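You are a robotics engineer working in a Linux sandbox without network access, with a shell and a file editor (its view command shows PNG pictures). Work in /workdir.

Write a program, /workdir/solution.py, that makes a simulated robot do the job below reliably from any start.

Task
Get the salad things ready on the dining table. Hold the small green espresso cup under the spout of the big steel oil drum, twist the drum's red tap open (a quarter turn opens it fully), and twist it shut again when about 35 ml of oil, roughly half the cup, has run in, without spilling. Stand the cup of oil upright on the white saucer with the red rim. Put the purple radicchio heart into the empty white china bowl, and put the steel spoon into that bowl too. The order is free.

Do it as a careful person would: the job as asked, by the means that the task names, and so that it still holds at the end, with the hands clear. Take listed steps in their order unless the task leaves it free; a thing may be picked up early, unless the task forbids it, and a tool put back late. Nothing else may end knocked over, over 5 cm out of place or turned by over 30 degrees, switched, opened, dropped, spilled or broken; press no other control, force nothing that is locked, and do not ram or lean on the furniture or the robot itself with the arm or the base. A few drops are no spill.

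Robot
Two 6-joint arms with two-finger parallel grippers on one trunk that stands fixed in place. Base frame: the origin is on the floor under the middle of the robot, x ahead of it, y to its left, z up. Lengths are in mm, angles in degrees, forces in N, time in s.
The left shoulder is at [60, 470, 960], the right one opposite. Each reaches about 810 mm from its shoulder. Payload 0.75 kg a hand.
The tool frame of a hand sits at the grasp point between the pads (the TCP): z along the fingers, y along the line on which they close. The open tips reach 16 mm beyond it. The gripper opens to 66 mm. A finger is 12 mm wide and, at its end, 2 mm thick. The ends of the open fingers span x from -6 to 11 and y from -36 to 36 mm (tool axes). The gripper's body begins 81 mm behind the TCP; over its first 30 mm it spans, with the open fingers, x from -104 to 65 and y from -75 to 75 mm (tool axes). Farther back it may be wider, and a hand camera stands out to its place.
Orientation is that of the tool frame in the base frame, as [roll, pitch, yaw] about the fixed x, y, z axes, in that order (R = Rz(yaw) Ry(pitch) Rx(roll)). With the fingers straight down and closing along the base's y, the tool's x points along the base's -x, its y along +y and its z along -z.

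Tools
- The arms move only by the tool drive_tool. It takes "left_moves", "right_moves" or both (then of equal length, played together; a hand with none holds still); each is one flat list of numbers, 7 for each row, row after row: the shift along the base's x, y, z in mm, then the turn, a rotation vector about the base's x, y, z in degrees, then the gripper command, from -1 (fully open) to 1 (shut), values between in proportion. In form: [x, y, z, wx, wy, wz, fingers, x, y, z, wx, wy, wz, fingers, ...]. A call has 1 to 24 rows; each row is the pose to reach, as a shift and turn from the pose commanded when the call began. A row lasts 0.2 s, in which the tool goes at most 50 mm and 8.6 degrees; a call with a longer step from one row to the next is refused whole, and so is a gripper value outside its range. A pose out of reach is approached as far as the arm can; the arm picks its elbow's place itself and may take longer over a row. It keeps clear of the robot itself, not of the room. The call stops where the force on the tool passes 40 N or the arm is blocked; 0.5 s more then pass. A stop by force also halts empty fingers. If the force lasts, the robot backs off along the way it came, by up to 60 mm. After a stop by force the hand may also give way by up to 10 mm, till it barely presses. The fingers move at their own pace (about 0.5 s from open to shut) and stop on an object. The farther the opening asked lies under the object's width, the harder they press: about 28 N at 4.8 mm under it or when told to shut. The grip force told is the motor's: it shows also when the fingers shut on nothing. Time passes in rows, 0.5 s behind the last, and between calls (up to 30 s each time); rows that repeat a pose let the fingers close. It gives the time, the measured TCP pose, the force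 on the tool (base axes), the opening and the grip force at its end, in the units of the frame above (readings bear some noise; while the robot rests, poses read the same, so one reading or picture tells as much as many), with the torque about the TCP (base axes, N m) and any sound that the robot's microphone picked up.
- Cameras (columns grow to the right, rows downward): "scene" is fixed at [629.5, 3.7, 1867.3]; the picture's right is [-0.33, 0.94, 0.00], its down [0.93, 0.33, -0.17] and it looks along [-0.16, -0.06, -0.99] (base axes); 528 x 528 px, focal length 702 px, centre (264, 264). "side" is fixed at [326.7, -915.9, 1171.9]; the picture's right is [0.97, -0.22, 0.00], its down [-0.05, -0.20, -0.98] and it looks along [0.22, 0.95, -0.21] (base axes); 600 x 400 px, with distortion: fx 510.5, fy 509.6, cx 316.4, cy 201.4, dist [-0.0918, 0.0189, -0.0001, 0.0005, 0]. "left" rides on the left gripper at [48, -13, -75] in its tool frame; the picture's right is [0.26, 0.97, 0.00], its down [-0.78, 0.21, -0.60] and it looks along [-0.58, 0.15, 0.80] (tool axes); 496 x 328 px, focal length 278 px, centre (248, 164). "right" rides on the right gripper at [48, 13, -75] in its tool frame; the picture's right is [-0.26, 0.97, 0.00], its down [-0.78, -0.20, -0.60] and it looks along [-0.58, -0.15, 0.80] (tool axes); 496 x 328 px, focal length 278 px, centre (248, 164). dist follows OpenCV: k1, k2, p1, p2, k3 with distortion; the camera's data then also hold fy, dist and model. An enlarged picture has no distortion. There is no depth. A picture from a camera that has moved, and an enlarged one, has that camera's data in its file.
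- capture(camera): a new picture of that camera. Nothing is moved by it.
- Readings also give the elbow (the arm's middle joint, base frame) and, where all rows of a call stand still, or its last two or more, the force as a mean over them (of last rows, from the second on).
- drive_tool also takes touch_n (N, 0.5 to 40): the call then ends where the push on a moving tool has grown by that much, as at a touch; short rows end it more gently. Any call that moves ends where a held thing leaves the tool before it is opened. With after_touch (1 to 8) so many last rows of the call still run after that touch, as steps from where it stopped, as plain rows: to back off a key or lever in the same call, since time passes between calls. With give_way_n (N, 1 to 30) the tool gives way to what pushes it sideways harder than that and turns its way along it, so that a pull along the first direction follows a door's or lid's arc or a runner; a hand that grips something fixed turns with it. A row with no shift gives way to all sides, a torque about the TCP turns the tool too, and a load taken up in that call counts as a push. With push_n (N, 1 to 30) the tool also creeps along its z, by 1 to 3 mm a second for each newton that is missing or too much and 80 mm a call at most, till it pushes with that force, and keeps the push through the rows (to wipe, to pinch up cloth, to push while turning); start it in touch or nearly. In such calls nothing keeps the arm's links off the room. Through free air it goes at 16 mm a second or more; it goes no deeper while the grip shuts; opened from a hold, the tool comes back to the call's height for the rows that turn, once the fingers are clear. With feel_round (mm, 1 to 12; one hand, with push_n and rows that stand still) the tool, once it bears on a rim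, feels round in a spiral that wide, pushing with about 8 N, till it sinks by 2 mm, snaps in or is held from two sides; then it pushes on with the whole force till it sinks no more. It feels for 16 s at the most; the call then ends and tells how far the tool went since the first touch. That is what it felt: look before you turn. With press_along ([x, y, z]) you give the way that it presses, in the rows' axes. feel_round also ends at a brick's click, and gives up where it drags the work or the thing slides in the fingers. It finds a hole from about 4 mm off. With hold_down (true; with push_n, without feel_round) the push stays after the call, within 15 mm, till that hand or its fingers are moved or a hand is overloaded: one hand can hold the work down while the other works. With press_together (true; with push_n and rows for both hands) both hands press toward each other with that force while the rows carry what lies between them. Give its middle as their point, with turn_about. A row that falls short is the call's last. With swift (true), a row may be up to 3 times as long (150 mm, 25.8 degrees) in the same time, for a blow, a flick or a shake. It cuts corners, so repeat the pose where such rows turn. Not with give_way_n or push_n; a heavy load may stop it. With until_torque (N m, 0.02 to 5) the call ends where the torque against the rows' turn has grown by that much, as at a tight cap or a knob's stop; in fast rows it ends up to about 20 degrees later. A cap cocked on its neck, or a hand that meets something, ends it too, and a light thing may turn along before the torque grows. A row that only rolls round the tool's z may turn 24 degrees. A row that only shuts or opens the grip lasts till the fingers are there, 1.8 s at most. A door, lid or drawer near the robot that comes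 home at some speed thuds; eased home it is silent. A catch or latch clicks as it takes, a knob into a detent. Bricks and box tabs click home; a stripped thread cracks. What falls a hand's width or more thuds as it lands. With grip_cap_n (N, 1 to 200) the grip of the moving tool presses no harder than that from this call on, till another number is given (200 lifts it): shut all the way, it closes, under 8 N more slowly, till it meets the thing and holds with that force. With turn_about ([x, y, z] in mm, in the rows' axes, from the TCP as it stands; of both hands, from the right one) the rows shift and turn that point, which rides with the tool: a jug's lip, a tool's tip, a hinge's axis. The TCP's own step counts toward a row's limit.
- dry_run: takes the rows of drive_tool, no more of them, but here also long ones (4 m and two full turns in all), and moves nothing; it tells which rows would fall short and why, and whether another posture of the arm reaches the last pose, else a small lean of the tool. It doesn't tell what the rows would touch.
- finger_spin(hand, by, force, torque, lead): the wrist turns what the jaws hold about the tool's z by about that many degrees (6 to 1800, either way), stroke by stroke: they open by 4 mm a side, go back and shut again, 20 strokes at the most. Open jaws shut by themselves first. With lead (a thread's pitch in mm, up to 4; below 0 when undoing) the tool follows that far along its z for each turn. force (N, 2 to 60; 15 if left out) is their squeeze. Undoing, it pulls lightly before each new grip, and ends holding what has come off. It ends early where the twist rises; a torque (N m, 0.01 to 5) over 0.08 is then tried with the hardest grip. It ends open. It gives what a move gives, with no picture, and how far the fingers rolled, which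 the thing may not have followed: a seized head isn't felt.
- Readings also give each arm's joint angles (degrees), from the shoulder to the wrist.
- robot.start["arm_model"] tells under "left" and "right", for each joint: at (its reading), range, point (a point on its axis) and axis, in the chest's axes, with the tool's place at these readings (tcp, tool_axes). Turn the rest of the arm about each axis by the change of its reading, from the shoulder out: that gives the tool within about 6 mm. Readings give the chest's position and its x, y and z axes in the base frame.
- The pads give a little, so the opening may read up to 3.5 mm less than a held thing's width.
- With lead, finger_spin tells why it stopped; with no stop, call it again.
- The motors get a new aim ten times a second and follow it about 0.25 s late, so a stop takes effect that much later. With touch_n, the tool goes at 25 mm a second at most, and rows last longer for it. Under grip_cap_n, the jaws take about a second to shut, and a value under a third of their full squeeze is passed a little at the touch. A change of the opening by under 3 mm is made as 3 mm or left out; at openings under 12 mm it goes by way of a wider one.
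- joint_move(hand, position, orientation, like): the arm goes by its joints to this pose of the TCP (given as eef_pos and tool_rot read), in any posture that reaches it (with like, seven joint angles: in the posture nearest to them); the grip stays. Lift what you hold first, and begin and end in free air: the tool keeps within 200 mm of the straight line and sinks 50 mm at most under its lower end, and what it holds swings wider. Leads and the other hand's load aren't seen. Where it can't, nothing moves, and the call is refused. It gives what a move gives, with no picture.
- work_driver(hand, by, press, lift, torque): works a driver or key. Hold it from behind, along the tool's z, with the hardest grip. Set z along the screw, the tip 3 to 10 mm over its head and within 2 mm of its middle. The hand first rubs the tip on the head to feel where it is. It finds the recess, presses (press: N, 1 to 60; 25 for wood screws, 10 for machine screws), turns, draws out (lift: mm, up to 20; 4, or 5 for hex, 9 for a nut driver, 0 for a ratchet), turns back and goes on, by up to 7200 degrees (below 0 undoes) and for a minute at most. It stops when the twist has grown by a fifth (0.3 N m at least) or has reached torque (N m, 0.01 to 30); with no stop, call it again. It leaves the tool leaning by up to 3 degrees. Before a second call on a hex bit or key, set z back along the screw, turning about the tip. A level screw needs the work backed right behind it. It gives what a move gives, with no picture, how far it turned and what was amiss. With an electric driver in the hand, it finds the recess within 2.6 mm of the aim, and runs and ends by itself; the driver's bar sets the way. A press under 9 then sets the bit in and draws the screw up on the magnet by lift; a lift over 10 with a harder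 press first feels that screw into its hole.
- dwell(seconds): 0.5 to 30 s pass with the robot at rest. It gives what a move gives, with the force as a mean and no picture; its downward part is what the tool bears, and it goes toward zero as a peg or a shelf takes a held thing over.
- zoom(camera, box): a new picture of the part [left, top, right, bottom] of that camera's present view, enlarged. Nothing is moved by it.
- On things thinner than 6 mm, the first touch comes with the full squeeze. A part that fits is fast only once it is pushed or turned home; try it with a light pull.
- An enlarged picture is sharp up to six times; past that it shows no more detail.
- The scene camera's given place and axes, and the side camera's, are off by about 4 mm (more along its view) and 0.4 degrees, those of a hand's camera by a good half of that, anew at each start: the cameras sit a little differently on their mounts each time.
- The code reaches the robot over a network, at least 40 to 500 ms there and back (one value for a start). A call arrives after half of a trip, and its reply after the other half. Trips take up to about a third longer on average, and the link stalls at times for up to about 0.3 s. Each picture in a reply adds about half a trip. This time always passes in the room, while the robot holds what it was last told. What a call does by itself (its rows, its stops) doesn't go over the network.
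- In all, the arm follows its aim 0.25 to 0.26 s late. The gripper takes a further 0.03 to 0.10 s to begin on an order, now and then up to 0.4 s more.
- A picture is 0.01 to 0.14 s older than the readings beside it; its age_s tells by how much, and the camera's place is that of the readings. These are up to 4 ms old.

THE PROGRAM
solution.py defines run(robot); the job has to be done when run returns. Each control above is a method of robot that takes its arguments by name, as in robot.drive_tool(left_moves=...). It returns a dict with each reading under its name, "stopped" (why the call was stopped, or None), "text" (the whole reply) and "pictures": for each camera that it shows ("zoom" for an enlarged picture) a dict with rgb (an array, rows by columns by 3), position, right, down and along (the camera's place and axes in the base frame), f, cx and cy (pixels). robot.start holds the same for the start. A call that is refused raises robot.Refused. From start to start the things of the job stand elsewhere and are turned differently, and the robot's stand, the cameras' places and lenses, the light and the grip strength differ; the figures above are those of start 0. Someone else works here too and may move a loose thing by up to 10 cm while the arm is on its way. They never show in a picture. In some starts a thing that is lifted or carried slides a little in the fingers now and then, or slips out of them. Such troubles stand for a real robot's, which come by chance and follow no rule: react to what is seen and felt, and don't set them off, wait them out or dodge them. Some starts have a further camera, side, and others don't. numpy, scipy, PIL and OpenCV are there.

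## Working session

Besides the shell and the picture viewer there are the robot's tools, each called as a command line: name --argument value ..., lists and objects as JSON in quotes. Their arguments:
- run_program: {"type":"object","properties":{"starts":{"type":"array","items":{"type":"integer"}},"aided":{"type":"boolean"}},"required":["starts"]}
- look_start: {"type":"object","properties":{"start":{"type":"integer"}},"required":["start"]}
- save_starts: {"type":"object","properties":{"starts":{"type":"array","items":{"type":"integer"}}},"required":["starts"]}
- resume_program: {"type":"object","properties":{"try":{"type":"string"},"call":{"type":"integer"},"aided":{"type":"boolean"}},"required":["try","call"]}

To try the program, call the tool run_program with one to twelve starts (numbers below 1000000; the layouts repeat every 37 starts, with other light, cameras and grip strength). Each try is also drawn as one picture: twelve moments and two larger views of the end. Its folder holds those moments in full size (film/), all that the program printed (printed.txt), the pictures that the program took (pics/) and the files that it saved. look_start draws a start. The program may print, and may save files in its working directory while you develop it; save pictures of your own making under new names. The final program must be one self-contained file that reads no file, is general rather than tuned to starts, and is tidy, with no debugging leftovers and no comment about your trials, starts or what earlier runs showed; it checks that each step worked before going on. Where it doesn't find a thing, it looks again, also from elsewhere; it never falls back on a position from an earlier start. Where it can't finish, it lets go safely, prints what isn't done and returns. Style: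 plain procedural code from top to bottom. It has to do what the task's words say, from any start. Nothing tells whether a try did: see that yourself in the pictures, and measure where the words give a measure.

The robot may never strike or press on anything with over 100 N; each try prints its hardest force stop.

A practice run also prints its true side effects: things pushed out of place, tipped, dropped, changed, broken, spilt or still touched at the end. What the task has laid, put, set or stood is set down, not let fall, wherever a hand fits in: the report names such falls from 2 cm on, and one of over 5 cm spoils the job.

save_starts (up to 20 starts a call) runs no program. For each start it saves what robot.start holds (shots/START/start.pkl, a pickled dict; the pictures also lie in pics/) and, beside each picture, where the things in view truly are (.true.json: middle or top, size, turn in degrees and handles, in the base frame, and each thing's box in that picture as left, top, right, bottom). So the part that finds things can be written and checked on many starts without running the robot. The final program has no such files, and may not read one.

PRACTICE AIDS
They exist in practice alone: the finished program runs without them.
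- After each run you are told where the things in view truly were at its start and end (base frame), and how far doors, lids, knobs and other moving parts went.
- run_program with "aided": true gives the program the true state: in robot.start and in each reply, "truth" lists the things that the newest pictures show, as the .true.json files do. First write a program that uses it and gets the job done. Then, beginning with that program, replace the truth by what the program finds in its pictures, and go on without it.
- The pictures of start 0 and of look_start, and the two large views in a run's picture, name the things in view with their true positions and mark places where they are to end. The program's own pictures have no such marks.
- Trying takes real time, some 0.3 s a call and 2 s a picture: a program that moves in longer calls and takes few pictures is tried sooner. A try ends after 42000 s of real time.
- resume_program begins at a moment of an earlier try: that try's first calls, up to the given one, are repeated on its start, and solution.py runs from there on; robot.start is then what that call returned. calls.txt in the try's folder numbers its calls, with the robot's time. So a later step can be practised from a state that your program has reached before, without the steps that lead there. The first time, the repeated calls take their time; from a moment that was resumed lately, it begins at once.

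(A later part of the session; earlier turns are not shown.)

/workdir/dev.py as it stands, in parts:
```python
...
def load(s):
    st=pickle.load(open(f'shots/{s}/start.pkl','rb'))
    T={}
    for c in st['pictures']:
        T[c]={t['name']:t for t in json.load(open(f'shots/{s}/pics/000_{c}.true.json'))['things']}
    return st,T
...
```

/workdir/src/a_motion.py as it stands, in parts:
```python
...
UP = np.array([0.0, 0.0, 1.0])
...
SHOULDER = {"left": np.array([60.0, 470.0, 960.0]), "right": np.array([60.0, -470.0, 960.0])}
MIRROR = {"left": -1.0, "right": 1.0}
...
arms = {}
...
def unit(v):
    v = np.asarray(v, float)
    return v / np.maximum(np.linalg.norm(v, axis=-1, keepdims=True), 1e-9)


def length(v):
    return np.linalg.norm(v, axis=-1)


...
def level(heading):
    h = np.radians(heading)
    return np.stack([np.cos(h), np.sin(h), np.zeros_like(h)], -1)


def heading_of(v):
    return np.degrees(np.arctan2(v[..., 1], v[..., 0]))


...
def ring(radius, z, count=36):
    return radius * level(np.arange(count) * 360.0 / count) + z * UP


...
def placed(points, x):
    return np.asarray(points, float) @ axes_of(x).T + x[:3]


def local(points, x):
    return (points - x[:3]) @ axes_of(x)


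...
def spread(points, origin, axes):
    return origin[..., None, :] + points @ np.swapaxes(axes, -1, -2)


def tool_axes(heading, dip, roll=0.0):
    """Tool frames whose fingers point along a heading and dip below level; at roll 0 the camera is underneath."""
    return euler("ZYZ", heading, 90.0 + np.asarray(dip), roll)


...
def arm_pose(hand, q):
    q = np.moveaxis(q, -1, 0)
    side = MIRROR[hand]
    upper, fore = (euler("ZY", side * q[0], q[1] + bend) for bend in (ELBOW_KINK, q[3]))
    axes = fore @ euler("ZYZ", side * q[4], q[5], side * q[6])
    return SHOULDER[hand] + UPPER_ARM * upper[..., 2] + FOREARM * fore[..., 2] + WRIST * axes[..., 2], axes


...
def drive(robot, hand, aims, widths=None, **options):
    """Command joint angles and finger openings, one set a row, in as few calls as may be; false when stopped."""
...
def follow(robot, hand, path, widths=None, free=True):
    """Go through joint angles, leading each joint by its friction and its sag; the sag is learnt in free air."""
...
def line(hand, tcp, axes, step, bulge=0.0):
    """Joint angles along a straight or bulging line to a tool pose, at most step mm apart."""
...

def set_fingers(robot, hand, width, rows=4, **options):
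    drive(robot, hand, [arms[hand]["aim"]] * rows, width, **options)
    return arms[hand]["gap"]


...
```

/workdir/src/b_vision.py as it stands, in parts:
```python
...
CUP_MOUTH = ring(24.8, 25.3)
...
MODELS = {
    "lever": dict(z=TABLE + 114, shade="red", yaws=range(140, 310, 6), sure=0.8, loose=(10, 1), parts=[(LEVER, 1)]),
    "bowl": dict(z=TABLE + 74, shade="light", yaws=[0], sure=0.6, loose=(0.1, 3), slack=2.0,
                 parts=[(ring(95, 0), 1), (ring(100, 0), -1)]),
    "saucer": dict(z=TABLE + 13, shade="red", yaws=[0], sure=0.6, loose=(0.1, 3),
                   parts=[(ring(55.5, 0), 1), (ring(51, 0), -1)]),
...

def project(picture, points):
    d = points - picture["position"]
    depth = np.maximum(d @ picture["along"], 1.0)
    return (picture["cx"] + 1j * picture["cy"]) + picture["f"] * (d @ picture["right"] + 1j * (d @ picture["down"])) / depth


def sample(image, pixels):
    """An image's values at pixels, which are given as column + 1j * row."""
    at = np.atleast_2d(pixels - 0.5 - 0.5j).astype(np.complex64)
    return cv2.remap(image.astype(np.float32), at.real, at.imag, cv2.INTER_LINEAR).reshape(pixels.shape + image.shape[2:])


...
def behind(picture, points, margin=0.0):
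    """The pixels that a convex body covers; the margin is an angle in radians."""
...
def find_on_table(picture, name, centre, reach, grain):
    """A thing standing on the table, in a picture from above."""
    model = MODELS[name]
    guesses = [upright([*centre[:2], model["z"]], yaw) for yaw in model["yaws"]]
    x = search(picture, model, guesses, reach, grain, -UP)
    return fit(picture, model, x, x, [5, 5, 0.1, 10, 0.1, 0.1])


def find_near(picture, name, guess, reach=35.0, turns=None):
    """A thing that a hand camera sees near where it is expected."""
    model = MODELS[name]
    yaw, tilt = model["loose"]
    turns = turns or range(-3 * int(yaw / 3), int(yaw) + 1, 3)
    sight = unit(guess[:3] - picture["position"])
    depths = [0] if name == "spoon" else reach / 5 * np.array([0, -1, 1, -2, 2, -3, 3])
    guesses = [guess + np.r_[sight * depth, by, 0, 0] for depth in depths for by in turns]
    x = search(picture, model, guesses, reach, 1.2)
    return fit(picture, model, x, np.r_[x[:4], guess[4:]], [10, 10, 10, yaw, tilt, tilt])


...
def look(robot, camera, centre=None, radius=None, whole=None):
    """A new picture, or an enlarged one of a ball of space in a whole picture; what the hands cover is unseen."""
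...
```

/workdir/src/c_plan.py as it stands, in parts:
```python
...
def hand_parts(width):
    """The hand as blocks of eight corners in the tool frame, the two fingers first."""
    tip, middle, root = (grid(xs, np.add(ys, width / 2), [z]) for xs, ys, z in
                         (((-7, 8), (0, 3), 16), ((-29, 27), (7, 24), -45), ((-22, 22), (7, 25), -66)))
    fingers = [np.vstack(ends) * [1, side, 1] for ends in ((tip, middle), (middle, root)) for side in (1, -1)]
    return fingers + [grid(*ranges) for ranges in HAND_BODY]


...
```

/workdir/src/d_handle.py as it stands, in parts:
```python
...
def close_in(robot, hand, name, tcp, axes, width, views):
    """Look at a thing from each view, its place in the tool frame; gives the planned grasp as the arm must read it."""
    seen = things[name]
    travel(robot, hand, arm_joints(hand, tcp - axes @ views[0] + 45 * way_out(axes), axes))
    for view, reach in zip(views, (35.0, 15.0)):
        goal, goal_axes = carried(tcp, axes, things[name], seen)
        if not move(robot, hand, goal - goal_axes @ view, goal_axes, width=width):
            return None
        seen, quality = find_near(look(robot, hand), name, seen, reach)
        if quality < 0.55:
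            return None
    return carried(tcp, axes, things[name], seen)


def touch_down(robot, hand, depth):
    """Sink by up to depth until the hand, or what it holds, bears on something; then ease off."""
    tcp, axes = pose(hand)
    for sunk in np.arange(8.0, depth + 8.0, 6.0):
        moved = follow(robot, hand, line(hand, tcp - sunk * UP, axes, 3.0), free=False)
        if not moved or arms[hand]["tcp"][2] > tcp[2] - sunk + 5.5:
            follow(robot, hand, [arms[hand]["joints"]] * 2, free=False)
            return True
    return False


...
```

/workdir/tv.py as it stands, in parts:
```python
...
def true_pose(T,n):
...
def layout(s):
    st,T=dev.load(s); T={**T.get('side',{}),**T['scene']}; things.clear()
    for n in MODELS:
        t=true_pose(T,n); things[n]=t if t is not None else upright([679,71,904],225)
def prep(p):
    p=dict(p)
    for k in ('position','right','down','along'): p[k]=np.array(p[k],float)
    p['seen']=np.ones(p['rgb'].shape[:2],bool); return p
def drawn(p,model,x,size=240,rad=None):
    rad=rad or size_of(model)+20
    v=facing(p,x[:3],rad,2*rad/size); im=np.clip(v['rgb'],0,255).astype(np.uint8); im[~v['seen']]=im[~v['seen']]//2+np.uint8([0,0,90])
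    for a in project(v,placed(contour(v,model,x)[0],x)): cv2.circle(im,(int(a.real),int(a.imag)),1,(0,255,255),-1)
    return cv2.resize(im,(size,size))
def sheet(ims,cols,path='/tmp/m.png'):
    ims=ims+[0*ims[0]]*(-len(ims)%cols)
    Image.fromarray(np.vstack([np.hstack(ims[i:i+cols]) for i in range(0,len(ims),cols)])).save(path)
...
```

View /tmp/m.png

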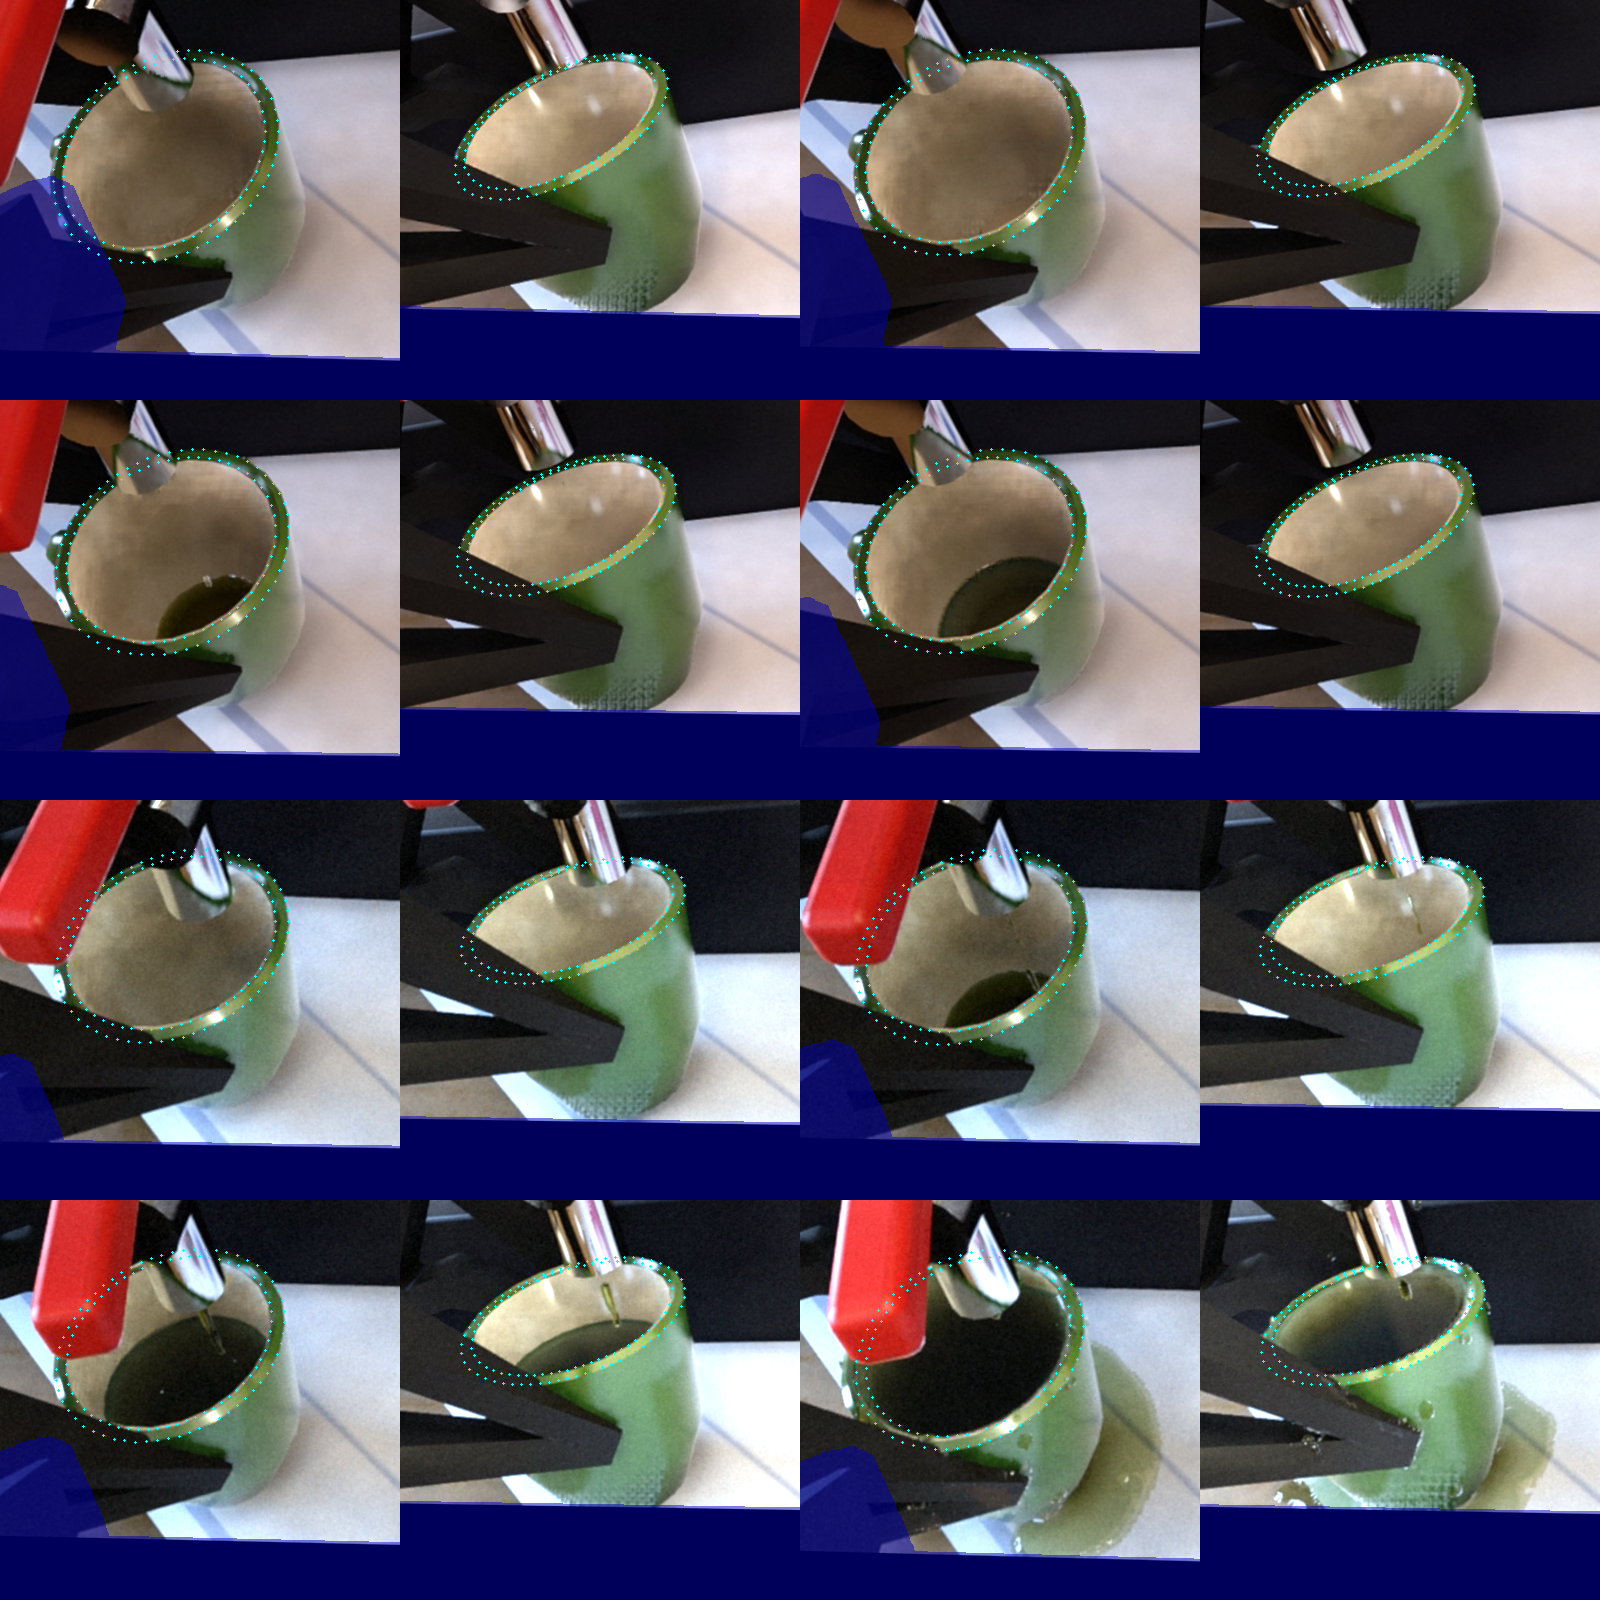

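```bash
cd /workdir; cp src/e_oil.py old/e_oil_v1.py; python - <<'E'
import re
a=open('src/a_motion.py').read()
a=a.replace('''def set_fingers(robot, hand, width, rows=4, **options):''','''def trim_height(robot, hand, z):
    """Set the tool's height with the elbow alone, which has far less friction than the shoulder."""
    arm, elbow = arms[hand], np.eye(7)[3]
    for _ in range(4):
        if abs(z - arm["tcp"][2]) < 1.3:
            return
        rise = arm_pose(hand, arm["joints"] + elbow)[0][2] - arm["tcp"][2]
        follow(robot, hand, [arm["joints"] + elbow * (z - arm["tcp"][2]) / rise] * 2)


def swivel(robot, hand, q, offsets, width=None):
    """Swing the arm from q about its base alone, which keeps its height, through offsets to its left, one a row.

    Gives the offset that the tool has reached.
    """
    out = arm_pose(hand, q)[0] - SHOULDER[hand]
    per_degree = np.radians(length(out[:2]))
    drive(robot, hand, q - arms[hand]["sag"] + np.outer(offsets, np.eye(7)[0]) * MIRROR[hand] / per_degree, width)
    return (heading_of(arms[hand]["tcp"] - SHOULDER[hand]) - heading_of(out)) * per_degree


def set_fingers(robot, hand, width, rows=4, **options):''')
open('src/a_motion.py','w').write(a)
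d=open('src/d_handle.py').read()
d=d.replace('''        moved = follow(robot, hand, line(hand, tcp - sunk * UP, axes, 3.0), free=False)
        if not moved or arms[hand]["tcp"][2] > tcp[2] - sunk + 5.5:
''','''        before = arms[hand]["tcp"][2]
        moved = follow(robot, hand, line(hand, tcp - sunk * UP, axes, 3.0), free=False)
        if not moved or (sunk > 8 and arms[hand]["tcp"][2] > max(tcp[2] - sunk + 5.5, before - 2.5)):
''')
open('src/d_handle.py','w').write(d)
b=open('src/b_vision.py').read()
b=b.replace('''def find_near(picture, name, guess, reach=35.0, turns=None):
    """A thing that a hand camera sees near where it is expected."""
    model = MODELS[name]
    yaw, tilt = model["loose"]
    turns = turns or range(-3 * int(yaw / 3), int(yaw) + 1, 3)
    sight = unit(guess[:3] - picture["position"])
    depths = [0] if name == "spoon" else reach / 5 * np.array([0, -1, 1, -2, 2, -3, 3])
''','''def find_near(picture, model, guess, reach):
    """A thing that a hand camera sees near where it is expected."""
    yaw, tilt = model["loose"]
    turns = range(-3 * int(yaw / 3), int(yaw) + 1, 3)
    sight = unit(guess[:3] - picture["position"])
    depths = [0] if model is MODELS["spoon"] else reach / 5 * np.array([0, -1, 1, -2, 2, -3, 3])
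''')
b=b.replace('''

def project(picture, points):''','''CUP_RIM = dict(shade="green", loose=(0.1, 6), slack=0.7, parts=[(CUP_MOUTH, -1), (ring(27.6, 24.8), 1)])


def project(picture, points):''',1)
open('src/b_vision.py','w').write(b)
d=open('src/d_handle.py').read()
d=d.replace('find_near(look(robot, hand), name, seen, reach)','find_near(look(robot, hand), MODELS[name], seen, reach)')
open('src/d_handle.py','w').write(d)
E
git -C /workdir status >/dev/null 2>&1 || echo nogit; sed -n 28,45p src/b_vision.py
cat > ts.py <<'E'
exec(open('tv.py').read().split("def one")[0])
import pickle
ims=[]
for f in sorted(glob.glob('runs/020_*/k*scene.pkl')):
    p,T,th,A=pickle.load(open(f,'rb'))
    for n in ('lever','cup'):
        t=true_pose(T,n); x,q=find_on_table(p,n,t,25,1.0); print(f,n,x,t,q); ims.append(drawn(p,MODELS[n],x,300))
sheet(ims,4)
E
python ts.py
```

```text
nogit
    "lever": dict(z=TABLE + 114, shade="red", yaws=range(140, 310, 6), sure=0.8, loose=(10, 1), parts=[(LEVER, 1)]),
    "bowl": dict(z=TABLE + 74, shade="light", yaws=[0], sure=0.6, loose=(0.1, 3), slack=2.0,
                 parts=[(ring(95, 0), 1), (ring(100, 0), -1)]),
    "saucer": dict(z=TABLE + 13, shade="red", yaws=[0], sure=0.6, loose=(0.1, 3),
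                   parts=[(ring(55.5, 0), 1), (ring(51, 0), -1)]),
    "radicchio": dict(z=TABLE + 26, shade="purple", yaws=range(0, 180, 20), sure=0.7, loose=(1, 0.1), slack=2.0,
                      parts=[(RADICCHIO, 1)]),
    "cup": dict(z=TABLE + 26, shade="green", yaws=[0], sure=0.6, loose=(0.1, 4), parts=[(CUP_BODY, 1), (CUP_MOUTH, -1)]),
    "spoon": dict(z=TABLE + 9, shade="any", yaws=range(0, 360, 3), sure=0.72, loose=(10, 2),
                  parts=[(SPOON_HEAD, 1), (SPOON_HANDLE, 1)]),
}
CUP_RIM = dict(shade="green", loose=(0.1, 6), slack=0.7, parts=[(CUP_MOUTH, -1), (ring(27.6, 24.8), 1)])


def project(picture, points):
    d = points - picture["position"]
    depth = np.maximum(d @ picture["along"], 1.0)
    return (picture["cx"] + 1j * picture["cy"]) + picture["f"] * (d @ picture["right"] + 1j * (d @ picture["down"])) / depth
runs/020_start1/k032_scene.pkl lever [620.5  76.6 904.  224.9  -0.   -0. ] [608.  71. 904. 225.   0.   0.] 1.0222222222222221
runs/020_start1/k032_scene.pkl cup [611.2  70.9 816.   -0.1  -0.   -0. ] [599.2  66.3 817.  118.    0.    0. ] 0.7962962962962963
runs/020_start1/k100_out_scene.pkl lever [618.6  85.7 904.  222.9  -0.   -0. ] [607.  81. 904. 225.   0.   0.] 1.0
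runs/020_start1/k100_out_scene.pkl cup [560.9  98.9 816.   -1.5  -0.   -0. ] [549.2  93.3 825.  118.    0.    0. ] 0.9577464788732394
runs/020_start7/k031_scene.pkl lever [606.2  66.6 904.  225.7   0.    0. ] [608.  71. 904. 225.   0.   0.] 1.0344827586206897
runs/020_start7/k031_scene.pkl cup [597.4  72.9 816.   -1.6   0.    0. ] [598.   72.2 819.  117.    0.    0. ] 0.9523809523809523
runs/020_start7/k098_out_scene.pkl lever [607.7  67.9 904.  242.7   0.    0. ] [608.   71.  904.  242.7   0.    0. ] 1.0
runs/020_start7/k098_out_scene.pkl cup [548.4 102.7 816.    2.9   0.    0. ] [549.  102.2 820.  117.    0.    0. ] 1.0
```

View /tmp/m.png

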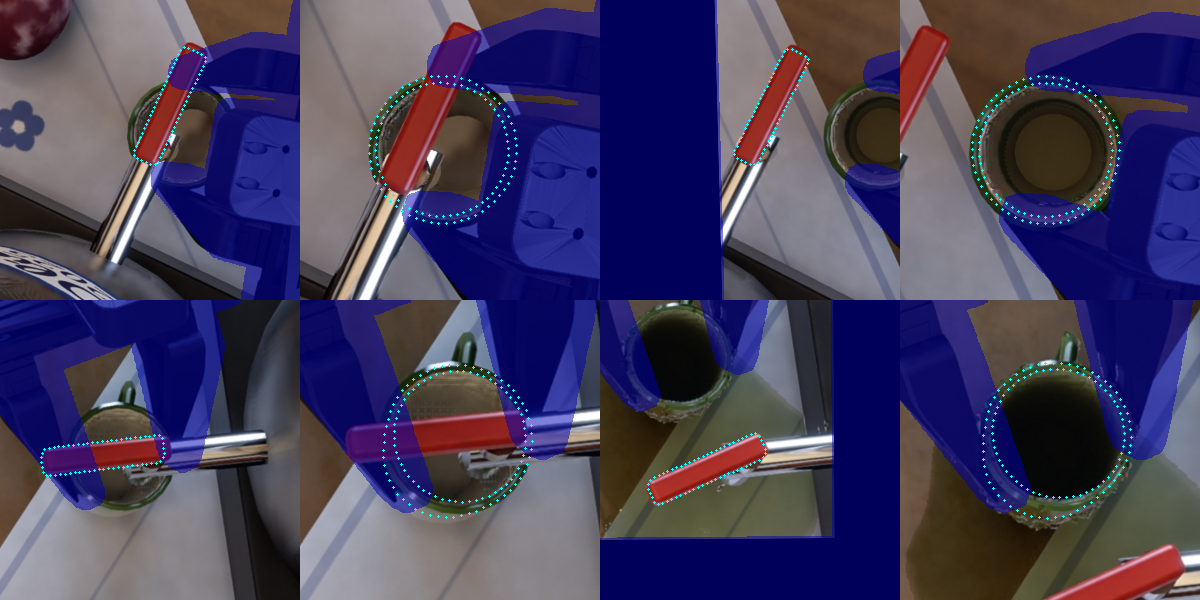

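```bash
cd /workdir; cat > tl2.py <<'E'
exec(open('tv.py').read().split("def one")[0])
for s in range(27):
    layout(s); lv=things['lever']; st,T=dev.load(s); p=prep(st['pictures']['scene'])
    c=placed([4,-8,-84],lv); h=lv[3]+102
    cov=np.any([behind(p,spread(part,c+14*UP-2*level(h),tool_axes(h,30.)),0.0) for part in hand_parts(53)[4:]],0)
    print(s,local(p['position'],lv).round(),round(float(p['f'])),'px',np.round(project(p,lv[:3])),'lever hid',sample(cov,project(p,placed(LEVER,lv))).mean().round(2),'rim hid',sample(cov,project(p,CUP_MOUTH+c)).mean().round(2),'side' in st['pictures'])
E
python tl2.py
```

```text
0 [ 33.  62. 963.] 702 px (316+387j) lever hid 0.0 rim hid 0.0 True
1 [  44. -112.  938.] 481 px (202+338j) lever hid 0.0 rim hid 0.26 True
2 [216. 334. 886.] 560 px (378+243j) lever hid 0.0 rim hid 0.0 True
3 [220. 113. 970.] 605 px (381+243j) lever hid 0.0 rim hid 0.0 True
4 [ 375. -254.  893.] 725 px (215+190j) lever hid 0.0 rim hid 0.28 True
5 [ 24. 249. 904.] 504 px (332+292j) lever hid 0.0 rim hid 0.0 True
6 [-228.   33. 1238.] 725 px (272+390j) lever hid 0.0 rim hid 0.0 True
7 [188. 181. 937.] 540 px (358+249j) lever hid 0.0 rim hid 0.0 True
8 [310. -40. 950.] 535 px (282+173j) lever hid 0.0 rim hid 0.0 True
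9 [298. 192. 949.] 647 px (350+226j) lever hid 0.0 rim hid 0.0 True
10 [297. 229. 919.] 671 px (403+215j) lever hid 0.0 rim hid 0.0 True
11 [ 12. 109. 932.] 583 px (327+374j) lever hid 0.0 rim hid 0.0 True
12 [187. 108. 957.] 565 px (358+235j) lever hid 0.0 rim hid 0.0 True
13 [121. 163. 936.] 499 px (334+277j) lever hid 0.0 rim hid 0.0 True
14 [212. 198. 950.] 549 px (374+258j) lever hid 0.0 rim hid 0.0 True
15 [-24.  29. 926.] 577 px (281+400j) lever hid 0.0 rim hid 0.0 True
16 [108.  52. 950.] 487 px (325+334j) lever hid 0.0 rim hid 0.0 True
17 [418. 171. 912.] 533 px (317+227j) lever hid 0.0 rim hid 0.0 True
18 [250. 268. 917.] 594 px (386+236j) lever hid 0.0 rim hid 0.0 True
19 [389. -52. 930.] 555 px (277+198j) lever hid 0.0 rim hid 0.0 True
20 [293. 275. 913.] 724 px (349+215j) lever hid 0.0 rim hid 0.0 True
21 [ 92. 158. 933.] 496 px (333+288j) lever hid 0.0 rim hid 0.0 True
22 [256. 325. 903.] 545 px (375+253j) lever hid 0.0 rim hid 0.0 True
23 [ 10.  39. 933.] 606 px (290+404j) lever hid 0.0 rim hid 0.0 True
24 [ 76.  91. 944.] 492 px (324+325j) lever hid 0.0 rim hid 0.0 True
25 [-18. -99. 921.] 511 px (217+360j) lever hid 0.0 rim hid 0.16 True
26 [ 174. -102. 1167.] 725 px (139+302j) lever hid 0.0 rim hid 0.16 True
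```

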